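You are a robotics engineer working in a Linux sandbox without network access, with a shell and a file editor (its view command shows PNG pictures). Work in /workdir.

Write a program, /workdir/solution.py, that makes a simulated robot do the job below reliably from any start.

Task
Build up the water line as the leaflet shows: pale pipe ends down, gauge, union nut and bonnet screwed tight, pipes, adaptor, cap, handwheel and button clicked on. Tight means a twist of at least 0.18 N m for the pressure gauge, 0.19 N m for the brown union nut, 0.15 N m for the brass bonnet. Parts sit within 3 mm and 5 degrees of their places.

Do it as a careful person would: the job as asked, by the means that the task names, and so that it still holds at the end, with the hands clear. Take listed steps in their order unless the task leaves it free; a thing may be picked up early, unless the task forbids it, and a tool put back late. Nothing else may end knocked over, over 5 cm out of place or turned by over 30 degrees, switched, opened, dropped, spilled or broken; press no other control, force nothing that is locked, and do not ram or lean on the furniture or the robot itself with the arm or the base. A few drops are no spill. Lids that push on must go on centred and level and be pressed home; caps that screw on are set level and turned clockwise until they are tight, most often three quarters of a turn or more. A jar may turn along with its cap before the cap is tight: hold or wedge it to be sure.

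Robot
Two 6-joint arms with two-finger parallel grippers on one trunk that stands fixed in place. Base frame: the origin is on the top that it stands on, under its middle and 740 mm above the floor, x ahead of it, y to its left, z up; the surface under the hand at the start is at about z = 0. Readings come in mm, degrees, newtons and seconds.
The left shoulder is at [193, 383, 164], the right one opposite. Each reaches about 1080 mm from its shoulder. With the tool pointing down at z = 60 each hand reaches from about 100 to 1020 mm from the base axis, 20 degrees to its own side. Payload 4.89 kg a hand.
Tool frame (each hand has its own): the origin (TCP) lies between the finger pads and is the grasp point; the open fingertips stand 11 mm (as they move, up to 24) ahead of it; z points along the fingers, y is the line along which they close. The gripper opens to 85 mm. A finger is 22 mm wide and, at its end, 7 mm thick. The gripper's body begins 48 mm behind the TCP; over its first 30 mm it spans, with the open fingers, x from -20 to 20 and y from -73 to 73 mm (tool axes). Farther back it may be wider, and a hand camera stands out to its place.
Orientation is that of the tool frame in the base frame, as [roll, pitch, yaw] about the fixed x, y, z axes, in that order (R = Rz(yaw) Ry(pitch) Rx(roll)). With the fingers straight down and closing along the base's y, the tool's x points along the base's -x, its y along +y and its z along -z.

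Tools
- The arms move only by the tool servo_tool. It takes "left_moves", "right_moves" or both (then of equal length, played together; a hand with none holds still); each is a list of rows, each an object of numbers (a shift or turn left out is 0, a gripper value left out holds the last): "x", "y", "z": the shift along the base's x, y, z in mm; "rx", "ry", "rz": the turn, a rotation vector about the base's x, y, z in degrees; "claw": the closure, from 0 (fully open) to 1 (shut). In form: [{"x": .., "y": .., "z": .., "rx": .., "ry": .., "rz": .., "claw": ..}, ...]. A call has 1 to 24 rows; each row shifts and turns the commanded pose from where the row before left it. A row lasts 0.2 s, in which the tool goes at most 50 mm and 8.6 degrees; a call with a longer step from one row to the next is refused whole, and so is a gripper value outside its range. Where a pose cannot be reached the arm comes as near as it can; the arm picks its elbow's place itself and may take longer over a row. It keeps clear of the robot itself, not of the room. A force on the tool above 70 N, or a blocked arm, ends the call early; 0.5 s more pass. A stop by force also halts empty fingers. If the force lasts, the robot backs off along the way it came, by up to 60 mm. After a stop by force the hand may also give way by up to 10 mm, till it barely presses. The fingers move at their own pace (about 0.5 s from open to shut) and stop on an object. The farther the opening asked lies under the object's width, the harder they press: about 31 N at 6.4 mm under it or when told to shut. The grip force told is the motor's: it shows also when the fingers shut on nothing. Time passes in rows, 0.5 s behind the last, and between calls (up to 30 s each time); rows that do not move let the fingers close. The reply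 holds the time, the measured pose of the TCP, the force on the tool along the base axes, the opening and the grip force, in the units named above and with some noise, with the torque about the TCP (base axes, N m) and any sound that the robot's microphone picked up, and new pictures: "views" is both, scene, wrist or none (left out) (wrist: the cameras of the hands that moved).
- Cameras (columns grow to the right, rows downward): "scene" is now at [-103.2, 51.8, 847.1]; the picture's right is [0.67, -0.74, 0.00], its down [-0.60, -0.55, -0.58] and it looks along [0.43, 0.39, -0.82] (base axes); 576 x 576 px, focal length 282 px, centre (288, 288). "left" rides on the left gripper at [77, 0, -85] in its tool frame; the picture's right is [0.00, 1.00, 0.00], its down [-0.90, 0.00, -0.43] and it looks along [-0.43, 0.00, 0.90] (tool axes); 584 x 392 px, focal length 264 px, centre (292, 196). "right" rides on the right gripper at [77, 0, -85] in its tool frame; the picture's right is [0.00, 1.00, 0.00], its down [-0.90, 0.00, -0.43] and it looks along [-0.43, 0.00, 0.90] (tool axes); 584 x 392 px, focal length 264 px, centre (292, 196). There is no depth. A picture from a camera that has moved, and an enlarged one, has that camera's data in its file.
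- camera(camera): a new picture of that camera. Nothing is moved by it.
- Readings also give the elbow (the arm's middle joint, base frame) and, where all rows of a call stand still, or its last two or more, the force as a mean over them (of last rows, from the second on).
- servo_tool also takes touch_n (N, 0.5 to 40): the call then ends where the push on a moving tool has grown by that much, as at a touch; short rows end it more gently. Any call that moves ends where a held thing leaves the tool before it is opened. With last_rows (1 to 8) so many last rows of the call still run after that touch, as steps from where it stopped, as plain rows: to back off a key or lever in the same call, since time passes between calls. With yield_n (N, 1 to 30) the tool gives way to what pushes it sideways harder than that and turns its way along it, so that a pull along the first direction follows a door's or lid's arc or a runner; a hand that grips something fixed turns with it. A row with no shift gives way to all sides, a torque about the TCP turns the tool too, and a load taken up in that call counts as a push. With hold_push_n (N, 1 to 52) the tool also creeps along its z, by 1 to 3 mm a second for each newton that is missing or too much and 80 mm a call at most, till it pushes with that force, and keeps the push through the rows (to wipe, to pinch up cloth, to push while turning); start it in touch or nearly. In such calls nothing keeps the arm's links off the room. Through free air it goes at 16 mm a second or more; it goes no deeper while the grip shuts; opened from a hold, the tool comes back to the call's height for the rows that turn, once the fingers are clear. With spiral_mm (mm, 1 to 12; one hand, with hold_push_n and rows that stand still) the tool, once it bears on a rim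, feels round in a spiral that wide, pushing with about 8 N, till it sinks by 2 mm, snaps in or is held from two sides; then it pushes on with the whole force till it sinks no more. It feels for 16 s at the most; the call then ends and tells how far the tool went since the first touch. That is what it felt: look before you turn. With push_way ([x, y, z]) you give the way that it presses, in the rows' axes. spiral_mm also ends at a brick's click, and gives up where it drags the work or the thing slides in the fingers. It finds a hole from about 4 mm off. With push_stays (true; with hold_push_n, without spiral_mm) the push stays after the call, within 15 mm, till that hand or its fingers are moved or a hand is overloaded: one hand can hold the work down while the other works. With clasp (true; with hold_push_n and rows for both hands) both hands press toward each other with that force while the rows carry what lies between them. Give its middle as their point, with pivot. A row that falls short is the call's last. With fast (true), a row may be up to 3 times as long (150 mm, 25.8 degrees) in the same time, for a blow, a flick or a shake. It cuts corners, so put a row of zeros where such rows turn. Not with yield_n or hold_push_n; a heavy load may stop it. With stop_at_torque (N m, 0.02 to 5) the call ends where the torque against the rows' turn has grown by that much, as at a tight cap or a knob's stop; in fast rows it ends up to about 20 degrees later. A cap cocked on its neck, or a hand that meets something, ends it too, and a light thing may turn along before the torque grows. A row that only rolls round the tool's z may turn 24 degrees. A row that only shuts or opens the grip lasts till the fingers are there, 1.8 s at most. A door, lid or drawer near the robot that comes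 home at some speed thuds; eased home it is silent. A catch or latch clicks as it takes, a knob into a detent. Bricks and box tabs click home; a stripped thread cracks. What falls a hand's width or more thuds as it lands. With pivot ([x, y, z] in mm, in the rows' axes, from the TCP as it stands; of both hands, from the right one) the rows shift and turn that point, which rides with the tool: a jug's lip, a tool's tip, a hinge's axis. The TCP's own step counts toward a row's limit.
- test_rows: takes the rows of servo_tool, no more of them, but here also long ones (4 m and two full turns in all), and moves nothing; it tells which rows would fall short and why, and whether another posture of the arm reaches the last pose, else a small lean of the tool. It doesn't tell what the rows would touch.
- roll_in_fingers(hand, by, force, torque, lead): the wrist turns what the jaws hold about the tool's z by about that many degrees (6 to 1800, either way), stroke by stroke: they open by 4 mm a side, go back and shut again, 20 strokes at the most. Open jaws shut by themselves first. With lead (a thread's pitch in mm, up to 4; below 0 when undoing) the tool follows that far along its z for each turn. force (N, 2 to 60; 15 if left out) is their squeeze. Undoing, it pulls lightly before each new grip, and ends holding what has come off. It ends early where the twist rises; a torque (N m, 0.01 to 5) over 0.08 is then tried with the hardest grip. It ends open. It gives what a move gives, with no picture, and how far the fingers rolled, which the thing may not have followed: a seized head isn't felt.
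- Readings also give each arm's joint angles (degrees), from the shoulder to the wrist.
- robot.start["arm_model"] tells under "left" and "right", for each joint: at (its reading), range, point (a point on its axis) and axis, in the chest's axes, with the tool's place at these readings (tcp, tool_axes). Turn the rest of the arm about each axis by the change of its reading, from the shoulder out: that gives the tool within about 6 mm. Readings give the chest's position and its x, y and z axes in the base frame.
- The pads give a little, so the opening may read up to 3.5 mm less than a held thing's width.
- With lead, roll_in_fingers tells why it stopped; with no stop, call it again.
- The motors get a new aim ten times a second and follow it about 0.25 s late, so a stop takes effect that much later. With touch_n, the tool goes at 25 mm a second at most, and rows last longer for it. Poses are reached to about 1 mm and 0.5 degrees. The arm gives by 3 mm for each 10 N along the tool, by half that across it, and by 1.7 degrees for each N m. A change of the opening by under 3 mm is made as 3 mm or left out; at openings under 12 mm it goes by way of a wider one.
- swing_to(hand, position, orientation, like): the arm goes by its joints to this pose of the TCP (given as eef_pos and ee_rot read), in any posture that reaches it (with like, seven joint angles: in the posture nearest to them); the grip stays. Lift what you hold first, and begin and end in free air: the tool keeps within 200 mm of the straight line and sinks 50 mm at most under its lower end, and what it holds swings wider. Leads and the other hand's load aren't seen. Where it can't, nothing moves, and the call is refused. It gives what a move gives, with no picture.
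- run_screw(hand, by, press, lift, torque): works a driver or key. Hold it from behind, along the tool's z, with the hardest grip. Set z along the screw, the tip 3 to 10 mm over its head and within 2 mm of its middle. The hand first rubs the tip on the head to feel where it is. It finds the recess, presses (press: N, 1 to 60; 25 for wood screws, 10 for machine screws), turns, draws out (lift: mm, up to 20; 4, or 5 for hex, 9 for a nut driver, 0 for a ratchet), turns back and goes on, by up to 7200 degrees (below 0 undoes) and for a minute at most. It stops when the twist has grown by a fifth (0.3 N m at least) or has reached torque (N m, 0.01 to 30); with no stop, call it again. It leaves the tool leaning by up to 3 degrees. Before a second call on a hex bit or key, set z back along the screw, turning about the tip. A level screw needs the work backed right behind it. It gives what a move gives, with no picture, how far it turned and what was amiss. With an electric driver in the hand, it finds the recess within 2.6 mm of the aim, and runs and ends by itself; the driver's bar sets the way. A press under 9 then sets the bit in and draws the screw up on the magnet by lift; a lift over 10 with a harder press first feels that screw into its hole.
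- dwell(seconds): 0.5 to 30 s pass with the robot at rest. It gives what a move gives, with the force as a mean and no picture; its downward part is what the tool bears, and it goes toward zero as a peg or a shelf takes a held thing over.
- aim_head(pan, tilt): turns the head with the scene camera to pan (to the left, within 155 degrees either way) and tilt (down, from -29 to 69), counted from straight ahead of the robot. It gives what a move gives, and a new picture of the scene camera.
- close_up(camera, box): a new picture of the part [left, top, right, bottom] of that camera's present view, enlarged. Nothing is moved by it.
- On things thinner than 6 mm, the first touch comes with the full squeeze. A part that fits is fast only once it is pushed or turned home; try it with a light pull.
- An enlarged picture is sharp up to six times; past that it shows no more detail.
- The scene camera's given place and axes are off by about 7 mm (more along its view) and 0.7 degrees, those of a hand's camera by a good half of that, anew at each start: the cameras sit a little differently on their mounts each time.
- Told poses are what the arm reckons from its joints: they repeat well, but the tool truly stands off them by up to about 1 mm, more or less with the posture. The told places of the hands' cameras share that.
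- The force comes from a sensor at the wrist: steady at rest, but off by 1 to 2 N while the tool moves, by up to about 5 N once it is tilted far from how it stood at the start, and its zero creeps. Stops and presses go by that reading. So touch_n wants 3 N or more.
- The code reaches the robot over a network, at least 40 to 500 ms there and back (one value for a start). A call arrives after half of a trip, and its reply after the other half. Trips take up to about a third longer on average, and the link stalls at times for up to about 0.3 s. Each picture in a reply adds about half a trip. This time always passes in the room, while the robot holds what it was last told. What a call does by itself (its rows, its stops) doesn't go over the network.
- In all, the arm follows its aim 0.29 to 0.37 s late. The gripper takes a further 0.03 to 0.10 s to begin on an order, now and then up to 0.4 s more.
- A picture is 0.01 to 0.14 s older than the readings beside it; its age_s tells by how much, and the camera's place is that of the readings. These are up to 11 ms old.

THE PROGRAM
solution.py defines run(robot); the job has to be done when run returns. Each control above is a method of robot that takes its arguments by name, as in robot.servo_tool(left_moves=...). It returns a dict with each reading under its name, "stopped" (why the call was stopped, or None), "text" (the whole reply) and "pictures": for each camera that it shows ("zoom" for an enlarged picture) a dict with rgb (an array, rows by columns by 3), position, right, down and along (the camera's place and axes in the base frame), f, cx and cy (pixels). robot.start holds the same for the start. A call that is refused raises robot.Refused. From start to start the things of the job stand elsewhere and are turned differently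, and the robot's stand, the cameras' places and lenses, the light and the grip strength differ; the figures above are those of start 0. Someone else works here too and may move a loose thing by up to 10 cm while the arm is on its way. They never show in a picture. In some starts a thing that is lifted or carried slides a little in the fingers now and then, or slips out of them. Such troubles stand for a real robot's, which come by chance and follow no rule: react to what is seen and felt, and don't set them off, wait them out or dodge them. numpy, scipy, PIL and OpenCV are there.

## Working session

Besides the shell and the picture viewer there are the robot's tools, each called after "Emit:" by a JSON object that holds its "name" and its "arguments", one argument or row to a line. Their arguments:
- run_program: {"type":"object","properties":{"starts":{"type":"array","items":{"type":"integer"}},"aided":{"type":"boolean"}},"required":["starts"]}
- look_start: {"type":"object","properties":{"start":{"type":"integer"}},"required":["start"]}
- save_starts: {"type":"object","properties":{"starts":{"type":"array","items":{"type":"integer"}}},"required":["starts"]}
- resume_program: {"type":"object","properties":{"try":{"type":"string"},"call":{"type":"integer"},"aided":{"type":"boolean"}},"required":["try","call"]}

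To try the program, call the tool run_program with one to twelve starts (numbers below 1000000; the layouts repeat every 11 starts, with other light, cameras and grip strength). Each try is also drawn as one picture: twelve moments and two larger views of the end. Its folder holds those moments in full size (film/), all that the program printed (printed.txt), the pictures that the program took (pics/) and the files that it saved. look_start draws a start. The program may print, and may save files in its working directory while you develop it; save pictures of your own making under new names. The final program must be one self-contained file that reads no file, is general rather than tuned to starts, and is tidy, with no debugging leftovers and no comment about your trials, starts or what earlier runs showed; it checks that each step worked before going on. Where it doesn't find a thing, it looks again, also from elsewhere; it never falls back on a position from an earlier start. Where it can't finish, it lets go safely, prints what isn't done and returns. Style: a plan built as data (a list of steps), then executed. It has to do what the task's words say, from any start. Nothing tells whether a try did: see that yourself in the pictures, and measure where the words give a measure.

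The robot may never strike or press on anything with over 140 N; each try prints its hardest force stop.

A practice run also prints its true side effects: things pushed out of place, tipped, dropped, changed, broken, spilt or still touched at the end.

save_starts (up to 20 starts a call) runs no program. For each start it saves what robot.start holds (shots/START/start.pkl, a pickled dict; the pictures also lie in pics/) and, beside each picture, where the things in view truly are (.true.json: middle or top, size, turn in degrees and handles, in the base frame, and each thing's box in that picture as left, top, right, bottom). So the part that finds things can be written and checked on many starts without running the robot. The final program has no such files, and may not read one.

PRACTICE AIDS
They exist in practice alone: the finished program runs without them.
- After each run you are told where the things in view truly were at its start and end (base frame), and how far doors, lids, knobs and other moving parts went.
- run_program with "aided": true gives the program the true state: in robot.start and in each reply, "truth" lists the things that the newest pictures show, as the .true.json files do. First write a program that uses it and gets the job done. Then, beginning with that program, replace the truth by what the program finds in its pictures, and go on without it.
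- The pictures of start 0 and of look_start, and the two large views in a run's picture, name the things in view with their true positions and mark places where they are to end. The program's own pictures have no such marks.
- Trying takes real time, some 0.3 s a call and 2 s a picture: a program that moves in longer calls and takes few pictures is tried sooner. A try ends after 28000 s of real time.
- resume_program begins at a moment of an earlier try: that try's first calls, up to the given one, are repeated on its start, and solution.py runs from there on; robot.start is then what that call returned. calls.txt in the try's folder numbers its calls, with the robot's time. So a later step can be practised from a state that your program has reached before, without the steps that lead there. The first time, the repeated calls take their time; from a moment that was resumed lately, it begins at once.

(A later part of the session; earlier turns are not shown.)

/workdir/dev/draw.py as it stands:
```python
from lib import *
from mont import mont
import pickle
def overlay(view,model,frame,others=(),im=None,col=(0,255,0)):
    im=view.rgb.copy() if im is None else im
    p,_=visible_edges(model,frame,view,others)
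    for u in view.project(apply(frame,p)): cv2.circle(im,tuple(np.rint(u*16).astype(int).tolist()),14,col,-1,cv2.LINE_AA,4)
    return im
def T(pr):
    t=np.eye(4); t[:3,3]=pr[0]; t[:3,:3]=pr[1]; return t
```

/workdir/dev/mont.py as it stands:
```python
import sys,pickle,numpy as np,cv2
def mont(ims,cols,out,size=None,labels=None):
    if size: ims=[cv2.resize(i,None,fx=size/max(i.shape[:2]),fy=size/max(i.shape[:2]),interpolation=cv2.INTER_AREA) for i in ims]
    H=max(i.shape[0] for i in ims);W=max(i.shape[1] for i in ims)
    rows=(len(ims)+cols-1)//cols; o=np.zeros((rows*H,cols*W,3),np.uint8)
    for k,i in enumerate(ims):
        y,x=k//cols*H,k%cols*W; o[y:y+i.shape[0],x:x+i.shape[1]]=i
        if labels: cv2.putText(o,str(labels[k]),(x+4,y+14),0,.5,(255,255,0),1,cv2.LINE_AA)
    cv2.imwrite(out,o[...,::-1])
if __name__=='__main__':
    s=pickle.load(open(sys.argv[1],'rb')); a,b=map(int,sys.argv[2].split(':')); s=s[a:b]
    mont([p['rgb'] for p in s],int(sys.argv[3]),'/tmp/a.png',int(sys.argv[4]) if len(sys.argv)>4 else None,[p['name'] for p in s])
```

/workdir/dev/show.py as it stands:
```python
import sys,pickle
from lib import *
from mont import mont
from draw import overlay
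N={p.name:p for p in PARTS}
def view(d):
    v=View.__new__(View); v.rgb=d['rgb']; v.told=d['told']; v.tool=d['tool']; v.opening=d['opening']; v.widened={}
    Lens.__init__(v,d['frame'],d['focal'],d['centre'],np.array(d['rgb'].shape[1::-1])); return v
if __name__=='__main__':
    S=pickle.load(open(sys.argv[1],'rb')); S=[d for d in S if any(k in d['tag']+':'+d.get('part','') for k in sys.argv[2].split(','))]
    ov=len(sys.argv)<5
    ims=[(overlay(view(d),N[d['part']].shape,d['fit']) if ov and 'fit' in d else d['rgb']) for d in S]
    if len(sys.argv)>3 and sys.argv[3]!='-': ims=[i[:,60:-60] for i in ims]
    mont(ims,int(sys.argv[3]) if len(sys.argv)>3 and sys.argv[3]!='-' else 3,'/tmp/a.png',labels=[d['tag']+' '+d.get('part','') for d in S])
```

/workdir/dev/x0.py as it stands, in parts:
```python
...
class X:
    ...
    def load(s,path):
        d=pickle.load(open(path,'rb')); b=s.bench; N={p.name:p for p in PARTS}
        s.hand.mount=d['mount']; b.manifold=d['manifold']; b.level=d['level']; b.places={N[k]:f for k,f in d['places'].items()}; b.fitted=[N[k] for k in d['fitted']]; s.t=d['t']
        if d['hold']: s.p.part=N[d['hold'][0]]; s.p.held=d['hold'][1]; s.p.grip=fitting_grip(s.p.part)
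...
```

View /tmp/a.png

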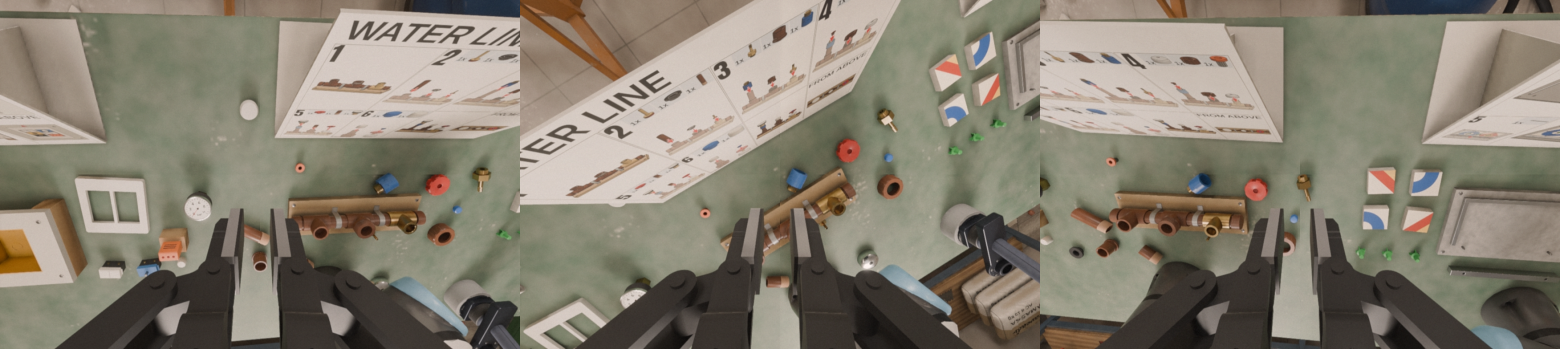

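Emit:
{"name": "run_program", "arguments": {
  "starts": [1,2,3,4,5,6,7,8,9,10],
  "aided": true
}}

```text
start 1: the program ran to its end; ended at 56 s after 60 calls; force stops 0; side effects: none; picture: runs/028_start1/film.png
truly, at the start (base frame, mm): orange strainer washer middle [276.0, 2.0, 8.0], turned -152.0 degrees; black union gasket middle [150.0, -320.0, 6.0], turned 3.0 degrees; brown union tail middle [206.0, -276.0, 18.0], turned 173.0 degrees; brass jumper middle [516.0, -544.0, 15.0], turned -32.0 degrees; chrome cover dome middle [433.0, -477.0, 12.0], turned -3.0 degrees; long brown pipe middle [244.0, -218.0, 13.0], turned 174.0 degrees; blue adaptor middle [364.0, 103.0, 17.0], turned -6.0 degrees; pressure gauge middle [281.0, -64.0, 23.0], turned -1.0 degrees; short brown pipe middle [123.0, -129.0, 13.0], turned 74.0 degrees; red handwheel middle [306.0, -564.0, 11.0], turned 5.0 degrees; white test cap middle [413.0, -150.0, 13.0], turned 119.0 degrees; blue index button middle [456.0, -418.0, 7.0], turned 9.0 degrees; orange socket tester middle [300.0, 125.0, 35.0], turned -90.0 degrees; red cement tile middle [355.0, -790.0, 8.0], turned 177.0 degrees; blue cement tile middle [440.0, -790.0, 8.0], turned 3.0 degrees; leaflet middle [614.0, -980.0, 133.0], turned -90.0 degrees
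truly, at the end (base frame, mm): orange strainer washer middle [276.0, 2.0, 8.0], turned -152.0 degrees; brown union tail middle [206.0, -276.0, 18.0], turned 173.0 degrees; brass jumper middle [516.0, -544.0, 15.0], turned -32.0 degrees; chrome cover dome middle [433.0, -477.0, 12.0], turned -3.0 degrees; long brown pipe middle [244.0, -218.0, 13.0], turned 174.0 degrees; blue adaptor middle [364.0, 103.0, 17.0], turned -6.0 degrees; brass bonnet middle [239.0, -348.0, 13.0], turned 88.0 degrees; pressure gauge middle [281.0, -64.0, 23.0], turned -1.0 degrees; short brown pipe middle [123.0, -129.0, 13.0], turned 74.0 degrees; white test cap middle [413.0, -150.0, 13.0], turned 119.0 degrees; blue index button middle [456.0, -418.0, 7.0], turned 9.0 degrees; leaflet middle [614.0, 430.0, 133.0], turned -90.0 degrees; leaflet middle [607.0, -266.0, 133.0], turned -90.0 degrees; white cover plate middle [385.0, 235.0, 6.0], turned -95.0 degrees; red cement tile middle [440.0, -705.0, 8.0], turned -85.0 degrees; white switch module middle [230.0, 270.0, 15.0], turned -96.0 degrees
left [474.  11. 288.]
right [ 395. -877.  319.]
-275.85714285714283
leaflet [607.0, -266.0, 133.0]

start 2: the program ran to its end; ended at 55 s after 60 calls; force stops 0; side effects: none; picture: runs/028_start2/film.png
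truly, at the start (base frame, mm): orange strainer washer middle [433.0, 422.0, 8.0], turned 84.0 degrees; black union gasket middle [247.0, 202.0, 6.0], turned -83.0 degrees; brown union tail middle [150.0, 290.0, 18.0], turned 38.0 degrees; brass jumper middle [450.0, 346.0, 15.0], turned 103.0 degrees; chrome cover dome middle [238.0, 288.0, 12.0], turned -12.0 degrees; long brown pipe middle [391.0, 619.0, 13.0], turned -56.0 degrees; blue adaptor middle [401.0, 493.0, 17.0], turned -155.0 degrees; brass bonnet middle [268.0, 117.0, 13.0], turned 101.0 degrees; brown union nut middle [239.0, 461.0, 12.0], turned -41.0 degrees; pressure gauge middle [295.0, 601.0, 23.0], turned 128.0 degrees; short brown pipe middle [422.0, 249.0, 13.0], turned 14.0 degrees; red handwheel middle [353.0, 132.0, 11.0], turned 1.0 degrees; white test cap middle [225.0, 621.0, 13.0], turned -84.0 degrees; blue index button middle [404.0, 377.0, 7.0], turned 155.0 degrees; red cement tile middle [440.0, -105.0, 8.0], turned -85.0 degrees; blue cement tile middle [355.0, -105.0, 8.0], turned 94.0 degrees
truly, at the end (base frame, mm): orange strainer washer middle [433.0, 422.0, 8.0], turned 84.0 degrees; black union gasket middle [247.0, 202.0, 6.0], turned -83.0 degrees; brown union tail middle [150.0, 290.0, 18.0], turned 38.0 degrees; brass jumper middle [450.0, 346.0, 15.0], turned 103.0 degrees; chrome cover dome middle [238.0, 288.0, 12.0], turned -12.0 degrees; long brown pipe middle [391.0, 619.0, 13.0], turned -56.0 degrees; blue adaptor middle [401.0, 493.0, 17.0], turned -155.0 degrees; brass bonnet middle [268.0, 117.0, 13.0], turned 101.0 degrees; brown union nut middle [239.0, 461.0, 12.0], turned -41.0 degrees; pressure gauge middle [295.0, 601.0, 23.0], turned 128.0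 degrees; short brown pipe middle [422.0, 249.0, 13.0], turned 14.0 degrees; red handwheel middle [353.0, 132.0, 11.0], turned 1.0 degrees; white test cap middle [225.0, 621.0, 13.0], turned -84.0 degrees; blue index button middle [404.0, 377.0, 7.0], turned 155.0 degrees; leaflet middle [614.0, -380.0, 133.0], turned -90.0 degrees; front edge trim middle [225.0, -400.0, 8.0], turned -90.0 degrees
left [350. 899. 346.]
right [472.  50. 282.]
372.7142857142857
leaflet [616.0, 301.0, 133.0]

start 3: the program ran to its end; ended at 48 s after 60 calls; force stops 0; side effects: none; picture: runs/028_start3/film.png
truly, at the start (base frame, mm): orange strainer washer middle [455.0, 592.0, 8.0], turned 113.0 degrees; black union gasket middle [148.0, 701.0, 6.0], turned -169.0 degrees; brown union tail middle [259.0, 472.0, 18.0], turned -50.0 degrees; brass jumper middle [429.0, 325.0, 15.0], turned 18.0 degrees; chrome cover dome middle [363.0, 152.0, 12.0], turned 156.0 degrees; long brown pipe middle [162.0, 565.0, 13.0], turned -80.0 degrees; blue adaptor middle [280.0, 622.0, 17.0], turned 104.0 degrees; brass bonnet middle [241.0, 331.0, 13.0], turned 24.0 degrees; brown union nut middle [420.0, 430.0, 12.0], turned -82.0 degrees; pressure gauge middle [335.0, 703.0, 23.0], turned 38.0 degrees; short brown pipe middle [516.0, 672.0, 13.0], turned 165.0 degrees; red handwheel middle [388.0, 244.0, 11.0], turned 34.0 degrees; white test cap middle [396.0, 795.0, 13.0], turned -67.0 degrees; red cement tile middle [440.0, -5.0, 8.0], turned -85.0 degrees; blue cement tile middle [440.0, -90.0, 8.0], turned 3.0 degrees; blue cement tile middle [355.0, -5.0, 8.0], turned 94.0 degrees
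truly, at the end (base frame, mm): orange strainer washer middle [455.0, 592.0, 8.0], turned 113.0 degrees; black union gasket middle [148.0, 701.0, 6.0], turned -169.0 degrees; brown union tail middle [259.0, 472.0, 18.0], turned -50.0 degrees; brass jumper middle [429.0, 325.0, 15.0], turned 18.0 degrees; chrome cover dome middle [363.0, 152.0, 12.0], turned 156.0 degrees; long brown pipe middle [162.0, 565.0, 13.0], turned -80.0 degrees; blue adaptor middle [280.0, 622.0, 17.0], turned 104.0 degrees; brass bonnet middle [241.0, 331.0, 13.0], turned 24.0 degrees; brown union nut middle [420.0, 430.0, 12.0], turned -82.0 degrees; pressure gauge middle [335.0, 703.0, 23.0], turned 38.0 degrees; short brown pipe middle [516.0, 672.0, 13.0], turned 165.0 degrees; red handwheel middle [388.0, 244.0, 11.0], turned 34.0 degrees; white test cap middle [396.0, 795.0, 13.0], turned -67.0 degrees; leaflet middle [614.0, 425.0, 133.0], turned -90.0 degrees; leaflet middle [614.0, -280.0, 133.0], turned -90.0 degrees; red cement tile middle [440.0, -5.0, 8.0], turned -85.0 degrees
left [206. 926. 326.]
right [475.   4. 282.]
487.7142857142857
leaflet [614.0, 425.0, 133.0]

start 4: the program ran to its end; ended at 80 s after 60 calls; force stops 0; side effects: none; picture: runs/028_start4/film.png
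truly, at the start (base frame, mm): orange strainer washer middle [200.0, 426.0, 8.0], turned 19.0 degrees; black union gasket middle [383.0, 627.0, 6.0], turned -105.0 degrees; brown union tail middle [448.0, 521.0, 18.0], turned -169.0 degrees; brass jumper middle [499.0, 126.0, 15.0], turned -22.0 degrees; chrome cover dome middle [417.0, 343.0, 12.0], turned 93.0 degrees; long brown pipe middle [245.0, 618.0, 13.0], turned -107.0 degrees; blue adaptor middle [312.0, 686.0, 17.0], turned 155.0 degrees; brass bonnet middle [162.0, 341.0, 13.0], turned -5.0 degrees; brown union nut middle [408.0, 209.0, 12.0], turned -40.0 degrees; pressure gauge middle [77.0, 682.0, 23.0], turned -165.0 degrees; short brown pipe middle [249.0, 744.0, 13.0], turned 107.0 degrees; white test cap middle [577.0, 663.0, 13.0], turned 128.0 degrees; blue index button middle [224.0, 325.0, 7.0], turned 114.0 degrees; red cement tile middle [440.0, -5.0, 8.0], turned -85.0 degrees; orange socket tester middle [300.0, 825.0, 35.0], turned -90.0 degrees; blue cement tile middle [355.0, -5.0, 8.0], turned 94.0 degrees
truly, at the end (base frame, mm): orange strainer washer middle [200.0, 426.0, 8.0], turned 19.0 degrees; black union gasket middle [383.0, 627.0, 6.0], turned -105.0 degrees; brown union tail middle [448.0, 521.0, 18.0], turned -169.0 degrees; brass jumper middle [499.0, 126.0, 15.0], turned -22.0 degrees; chrome cover dome middle [417.0, 343.0, 12.0], turned 93.0 degrees; long brown pipe middle [245.0, 618.0, 13.0], turned -107.0 degrees; blue adaptor middle [312.0, 686.0, 17.0], turned 155.0 degrees; brass bonnet middle [162.0, 341.0, 13.0], turned -5.0 degrees; brown union nut middle [408.0, 209.0, 12.0], turned -40.0 degrees; pressure gauge middle [77.0, 682.0, 23.0], turned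 -165.0 degrees; short brown pipe middle [249.0, 744.0, 13.0], turned 107.0 degrees; red handwheel middle [227.0, 205.0, 11.0], turned 120.0 degrees; white test cap middle [577.0, 663.0, 13.0], turned 128.0 degrees; blue index button middle [224.0, 325.0, 7.0], turned 114.0 degrees; leaflet middle [608.0, 413.0, 133.0], turned -89.0 degrees; leaflet middle [614.0, -280.0, 133.0], turned -90.0 degrees
left [350. 897. 329.]
right [465.  92. 267.]
465.42857142857144
leaflet [608.0, 413.0, 133.0]

start 5: the program ran to its end; ended at 58 s after 60 calls; force stops 0; side effects: none; picture: runs/028_start5/film.png
truly, at the start (base frame, mm): orange strainer washer middle [475.0, 490.0, 8.0], turned 168.0 degrees; black union gasket middle [403.0, 503.0, 6.0], turned -70.0 degrees; brown union tail middle [344.0, 634.0, 18.0], turned -17.0 degrees; brass jumper middle [407.0, 274.0, 15.0], turned 95.0 degrees; chrome cover dome middle [219.0, 141.0, 12.0], turned -123.0 degrees; long brown pipe middle [298.0, 744.0, 13.0], turned 79.0 degrees; blue adaptor middle [465.0, 640.0, 17.0], turned 85.0 degrees; brass bonnet middle [518.0, 125.0, 13.0], turned 47.0 degrees; brown union nut middle [263.0, 529.0, 12.0], turned 106.0 degrees; pressure gauge middle [152.0, 650.0, 23.0], turned -35.0 degrees; short brown pipe middle [467.0, 354.0, 13.0], turned -153.0 degrees; red handwheel middle [271.0, 381.0, 11.0], turned -10.0 degrees; white test cap middle [232.0, 636.0, 13.0], turned -93.0 degrees; blue index button middle [293.0, 160.0, 7.0], turned -154.0 degrees; red cement tile middle [440.0, -5.0, 8.0], turned -85.0 degrees; blue cement tile middle [355.0, -5.0, 8.0], turned 94.0 degrees
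truly, at the end (base frame, mm): orange strainer washer middle [475.0, 490.0, 8.0], turned 168.0 degrees; black union gasket middle [403.0, 503.0, 6.0], turned -70.0 degrees; brown union tail middle [344.0, 634.0, 18.0], turned -17.0 degrees; brass jumper middle [407.0, 274.0, 15.0], turned 95.0 degrees; chrome cover dome middle [219.0, 141.0, 12.0], turned -123.0 degrees; long brown pipe middle [298.0, 744.0, 13.0], turned 79.0 degrees; blue adaptor middle [465.0, 640.0, 17.0], turned 85.0 degrees; brass bonnet middle [518.0, 125.0, 13.0], turned 47.0 degrees; brown union nut middle [263.0, 529.0, 12.0], turned 106.0 degrees; pressure gauge middle [152.0, 650.0, 23.0], turned -35.0 degrees; short brown pipe middle [467.0, 354.0, 13.0], turned -153.0 degrees; red handwheel middle [271.0, 381.0, 11.0], turned -10.0 degrees; white test cap middle [232.0, 636.0, 13.0], turned -93.0 degrees; blue index button middle [293.0, 160.0, 7.0], turned -154.0 degrees; leaflet middle [617.0, 435.0, 133.0], turned -91.0 degrees; leaflet middle [614.0, -280.0, 133.0], turned -90.0 degrees
left [389. 454. 336.]
right [472.  51. 266.]
447.2142857142857
leaflet [617.0, 435.0, 133.0]

start 6: the program ran to its end; ended at 58 s after 60 calls; force stops 0; side effects: none; picture: runs/028_start6/film.png
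truly, at the start (base frame, mm): orange strainer washer middle [263.0, 583.0, 8.0], turned -159.0 degrees; black union gasket middle [445.0, 164.0, 6.0], turned -51.0 degrees; brown union tail middle [420.0, 522.0, 18.0], turned 44.0 degrees; brass jumper middle [360.0, 156.0, 15.0], turned -9.0 degrees; chrome cover dome middle [275.0, 87.0, 12.0], turned 12.0 degrees; long brown pipe middle [293.0, 507.0, 13.0], turned 17.0 degrees; blue adaptor middle [414.0, 274.0, 17.0], turned 47.0 degrees; brass bonnet middle [232.0, 387.0, 13.0], turned 150.0 degrees; brown union nut middle [232.0, -2.0, 12.0], turned -58.0 degrees; pressure gauge middle [412.0, 400.0, 23.0], turned 140.0 degrees; red handwheel middle [195.0, 107.0, 11.0], turned 62.0 degrees; white test cap middle [488.0, 596.0, 13.0], turned -130.0 degrees; blue index button middle [125.0, 226.0, 7.0], turned 84.0 degrees; white switch module middle [230.0, 870.0, 15.0], turned -96.0 degrees; blue dimmer module middle [230.0, 790.0, 21.0], turned -85.0 degrees; orange socket tester middle [300.0, 725.0, 35.0], turned -90.0 degrees
truly, at the end (base frame, mm): orange strainer washer middle [263.0, 583.0, 8.0], turned -159.0 degrees; black union gasket middle [445.0, 164.0, 6.0], turned -51.0 degrees; brown union tail middle [420.0, 522.0, 18.0], turned 44.0 degrees; brass jumper middle [360.0, 156.0, 15.0], turned -9.0 degrees; chrome cover dome middle [275.0, 87.0, 12.0], turned 12.0 degrees; long brown pipe middle [293.0, 507.0, 13.0], turned 17.0 degrees; blue adaptor middle [414.0, 274.0, 17.0], turned 47.0 degrees; brass bonnet middle [232.0, 387.0, 13.0], turned 150.0 degrees; brown union nut middle [232.0, -2.0, 12.0], turned -58.0 degrees; pressure gauge middle [412.0, 400.0, 23.0], turned 140.0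 degrees; short brown pipe middle [163.0, 509.0, 13.0], turned 156.0 degrees; red handwheel middle [195.0, 107.0, 11.0], turned 62.0 degrees; white test cap middle [488.0, 596.0, 13.0], turned -130.0 degrees; blue index button middle [125.0, 226.0, 7.0], turned 84.0 degrees; leaflet middle [614.0, -380.0, 133.0], turned -90.0 degrees; leaflet middle [614.0, 325.0, 133.0], turned -90.0 degrees
left [207. 923. 280.]
right [388.  12. 340.]
322.57142857142856
leaflet [614.0, 325.0, 133.0]

start 7: the program ran to its end; ended at 56 s after 60 calls; force stops 0; side effects: none; picture: runs/028_start7/film.png
truly, at the start (base frame, mm): orange strainer washer middle [384.0, 601.0, 8.0], turned 98.0 degrees; black union gasket middle [221.0, 499.0, 6.0], turned 163.0 degrees; brass jumper middle [459.0, 303.0, 15.0], turned 1.0 degrees; chrome cover dome middle [160.0, 360.0, 12.0], turned -100.0 degrees; long brown pipe middle [146.0, 766.0, 13.0], turned -82.0 degrees; blue adaptor middle [247.0, 585.0, 17.0], turned -151.0 degrees; brass bonnet middle [438.0, 386.0, 13.0], turned 10.0 degrees; brown union nut middle [372.0, 147.0, 12.0], turned 127.0 degrees; pressure gauge middle [229.0, 663.0, 23.0], turned -163.0 degrees; short brown pipe middle [473.0, 787.0, 13.0], turned 77.0 degrees; white test cap middle [409.0, 454.0, 13.0], turned -79.0 degrees; blue cement tile middle [355.0, -5.0, 8.0], turned 94.0 degrees; red cement tile middle [440.0, -5.0, 8.0], turned -85.0 degrees; green cross spacer middle [260.0, 15.0, 13.0], turned -66.0 degrees; red cement tile middle [355.0, -90.0, 8.0], turned 177.0 degrees; green cross spacer middle [260.0, -45.0, 13.0], turned -78.0 degrees
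truly, at the end (base frame, mm): orange strainer washer middle [384.0, 601.0, 8.0], turned 98.0 degrees; black union gasket middle [221.0, 499.0, 6.0], turned 163.0 degrees; brown union tail middle [129.0, 162.0, 18.0], turned 73.0 degrees; brass jumper middle [459.0, 303.0, 15.0], turned 1.0 degrees; chrome cover dome middle [160.0, 360.0, 12.0], turned -100.0 degrees; long brown pipe middle [146.0, 766.0, 13.0], turned -82.0 degrees; blue adaptor middle [247.0, 585.0, 17.0], turned -151.0 degrees; brass bonnet middle [438.0, 386.0, 13.0], turned 10.0 degrees; brown union nut middle [372.0, 147.0, 12.0], turned 127.0 degrees; pressure gauge middle [229.0, 663.0, 23.0], turned -163.0 degrees; short brown pipe middle [473.0, 787.0, 13.0], turned 77.0 degrees; white test cap middle [409.0, 454.0, 13.0], turned -79.0 degrees; blue index button middle [222.0, 207.0, 7.0], turned -52.0 degrees; leaflet middle [584.0, 460.0, 133.0], turned -89.0 degrees; leaflet middle [614.0, -280.0, 133.0], turned -90.0 degrees; front edge trim middle [225.0, -300.0, 8.0], turned -90.0 degrees
left [207. 921. 338.]
right [384.  60. 286.]
442.2857142857143
leaflet [584.0, 460.0, 133.0]

start 8: the program ran to its end; ended at 70 s after 60 calls; force stops 0; side effects: none; picture: runs/028_start8/film.png
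truly, at the start (base frame, mm): orange strainer washer middle [318.0, -55.0, 8.0], turned 165.0 degrees; black union gasket middle [183.0, -313.0, 6.0], turned 104.0 degrees; brown union tail middle [407.0, -225.0, 18.0], turned 91.0 degrees; brass jumper middle [258.0, -461.0, 15.0], turned -77.0 degrees; chrome cover dome middle [420.0, -322.0, 12.0], turned 55.0 degrees; long brown pipe middle [268.0, 14.0, 13.0], turned 91.0 degrees; blue adaptor middle [101.0, -105.0, 17.0], turned 165.0 degrees; brass bonnet middle [218.0, -528.0, 13.0], turned 53.0 degrees; brown union nut middle [261.0, -370.0, 12.0], turned 11.0 degrees; pressure gauge middle [233.0, -148.0, 23.0], turned 66.0 degrees; short brown pipe middle [562.0, 5.0, 13.0], turned -91.0 degrees; red handwheel middle [354.0, -514.0, 11.0], turned -67.0 degrees; white test cap middle [445.0, -147.0, 13.0], turned 54.0 degrees; blue index button middle [422.0, -534.0, 7.0], turned -99.0 degrees; orange socket tester middle [300.0, 125.0, 35.0], turned -90.0 degrees; green cross spacer middle [260.0, -805.0, 13.0], turned -90.0 degrees
truly, at the end (base frame, mm): orange strainer washer middle [318.0, -55.0, 8.0], turned 165.0 degrees; black union gasket middle [183.0, -313.0, 6.0], turned 104.0 degrees; brown union tail middle [407.0, -225.0, 18.0], turned 91.0 degrees; chrome cover dome middle [420.0, -322.0, 12.0], turned 55.0 degrees; long brown pipe middle [268.0, 14.0, 13.0], turned 91.0 degrees; blue adaptor middle [101.0, -105.0, 17.0], turned 165.0 degrees; brass bonnet middle [218.0, -528.0, 13.0], turned 53.0 degrees; brown union nut middle [261.0, -370.0, 12.0], turned 11.0 degrees; pressure gauge middle [233.0, -148.0, 23.0], turned 66.0 degrees; short brown pipe middle [562.0, 5.0, 13.0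], turned -91.0 degrees; red handwheel middle [354.0, -514.0, 11.0], turned -67.0 degrees; white test cap middle [445.0, -147.0, 13.0], turned 54.0 degrees; blue index button middle [422.0, -534.0, 7.0], turned -99.0 degrees; leaflet middle [614.0, 430.0, 133.0], turned -90.0 degrees; leaflet middle [618.0, -256.0, 133.0], turned -90.0 degrees; white cover plate middle [385.0, 235.0, 6.0], turned -95.0 degrees
left [386. -46. 318.]
right [ 145. -790.  325.]
-264.5
leaflet [614.0, 430.0, 133.0]

start 9: the program ran to its end; ended at 79 s after 60 calls; force stops 0; side effects: none; picture: runs/028_start9/film.png
truly, at the start (base frame, mm): orange strainer washer middle [315.0, 683.0, 8.0], turned 167.0 degrees; black union gasket middle [369.0, 626.0, 6.0], turned 176.0 degrees; brown union tail middle [161.0, 707.0, 18.0], turned -108.0 degrees; brass jumper middle [396.0, 385.0, 15.0], turned -40.0 degrees; chrome cover dome middle [436.0, 309.0, 12.0], turned -98.0 degrees; long brown pipe middle [102.0, 611.0, 13.0], turned -127.0 degrees; blue adaptor middle [423.0, 456.0, 17.0], turned 61.0 degrees; brass bonnet middle [276.0, 314.0, 14.0], turned -170.0 degrees; brown union nut middle [263.0, 501.0, 12.0], turned 28.0 degrees; pressure gauge middle [468.0, 585.0, 23.0], turned -36.0 degrees; short brown pipe middle [405.0, 745.0, 13.0], turned 19.0 degrees; red handwheel middle [433.0, 117.0, 11.0], turned 110.0 degrees; white test cap middle [225.0, 386.0, 13.0], turned 125.0 degrees; red cement tile middle [440.0, -5.0, 8.0], turned -85.0 degrees; orange socket tester middle [300.0, 825.0, 35.0], turned -90.0 degrees; blue dimmer module middle [230.0, 890.0, 21.0], turned -85.0 degrees
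truly, at the end (base frame, mm): orange strainer washer middle [315.0, 683.0, 8.0], turned 167.0 degrees; black union gasket middle [369.0, 626.0, 6.0], turned 176.0 degrees; brown union tail middle [161.0, 707.0, 18.0], turned -108.0 degrees; brass jumper middle [396.0, 385.0, 15.0], turned -40.0 degrees; chrome cover dome middle [436.0, 309.0, 12.0], turned -98.0 degrees; long brown pipe middle [102.0, 611.0, 13.0], turned -127.0 degrees; blue adaptor middle [423.0, 456.0, 17.0], turned 61.0 degrees; brass bonnet middle [276.0, 314.0, 14.0], turned -170.0 degrees; brown union nut middle [263.0, 501.0, 12.0], turned 28.0 degrees; pressure gauge middle [468.0, 585.0, 23.0], turned -36.0 degrees; short brown pipe middle [405.0, 745.0, 13.0], turned 19.0 degrees; red handwheel middle [433.0, 117.0, 11.0], turned 110.0 degrees; white test cap middle [225.0, 386.0, 13.0], turned 125.0 degrees; red cement tile middle [440.0, -5.0, 8.0], turned -85.0 degrees; leaflet middle [618.0, 313.0, 133.0], turned -89.0 degrees; leaflet middle [614.0, -280.0, 133.0], turned -90.0 degrees
left [208. 912. 351.]
right [561.  10. 311.]
476.07142857142856
leaflet [618.0, 313.0, 133.0]

start 10: the program ran to its end; ended at 53 s after 60 calls; force stops 0; side effects: none; picture: runs/028_start10/film.png
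truly, at the start (base frame, mm): orange strainer washer middle [179.0, -48.0, 8.0], turned 36.0 degrees; black union gasket middle [211.0, -167.0, 6.0], turned -14.0 degrees; brown union tail middle [164.0, -484.0, 18.0], turned -16.0 degrees; brass jumper middle [393.0, -402.0, 15.0], turned -42.0 degrees; chrome cover dome middle [392.0, -338.0, 12.0], turned -54.0 degrees; long brown pipe middle [280.0, -8.0, 13.0], turned -62.0 degrees; blue adaptor middle [125.0, -197.0, 17.0], turned 155.0 degrees; brown union nut middle [404.0, -197.0, 12.0], turned -179.0 degrees; pressure gauge middle [74.0, -291.0, 23.0], turned -72.0 degrees; short brown pipe middle [422.0, -267.0, 13.0], turned 4.0 degrees; red handwheel middle [206.0, -324.0, 11.0], turned -149.0 degrees; white test cap middle [331.0, -157.0, 13.0], turned -142.0 degrees; blue index button middle [275.0, -669.0, 7.0], turned 75.0 degrees; blue cement tile middle [305.0, -755.0, 8.0], turned 94.0 degrees; red cement tile middle [305.0, -840.0, 8.0], turned 177.0 degrees; red cement tile middle [390.0, -755.0, 8.0], turned -85.0 degrees
truly, at the end (base frame, mm): orange strainer washer middle [179.0, -48.0, 8.0], turned 36.0 degrees; black union gasket middle [211.0, -167.0, 6.0], turned -14.0 degrees; brass jumper middle [393.0, -402.0, 15.0], turned -42.0 degrees; chrome cover dome middle [392.0, -338.0, 12.0], turned -54.0 degrees; long brown pipe middle [280.0, -8.0, 13.0], turned -62.0 degrees; blue adaptor middle [125.0, -197.0, 17.0], turned 155.0 degrees; brass bonnet middle [122.0, -576.0, 13.0], turned -22.0 degrees; brown union nut middle [404.0, -197.0, 12.0], turned -179.0 degrees; pressure gauge middle [74.0, -291.0, 23.0], turned -72.0 degrees; short brown pipe middle [422.0, -267.0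, 13.0], turned 4.0 degrees; red handwheel middle [206.0, -324.0, 11.0], turned -149.0 degrees; white test cap middle [331.0, -157.0, 13.0], turned -142.0 degrees; leaflet middle [564.0, 380.0, 133.0], turned -90.0 degrees; leaflet middle [575.0, -329.0, 133.0], turned -90.0 degrees; red cement tile middle [390.0, -755.0, 8.0], turned -85.0 degrees; white cover plate middle [335.0, 185.0, 6.0], turned -95.0 degrees
left [471. -55. 279.]
right [ 318. -792.  339.]
-294.64285714285717
leaflet [575.0, -329.0, 133.0]
```

```bash
cd /workdir/dev; python3 - <<'E'
from show import *
import glob
ims=[]
for n in range(11):
    f=sorted(glob.glob(f'../runs/*_start{n}/survey.pkl'))[-1]; S=pickle.load(open(f,'rb'))['shots']; ims.append(S[3]['rgb'])
mont(ims,4,'/tmp/a.png',440,labels=range(11))
E
```

```text
(no output)
```

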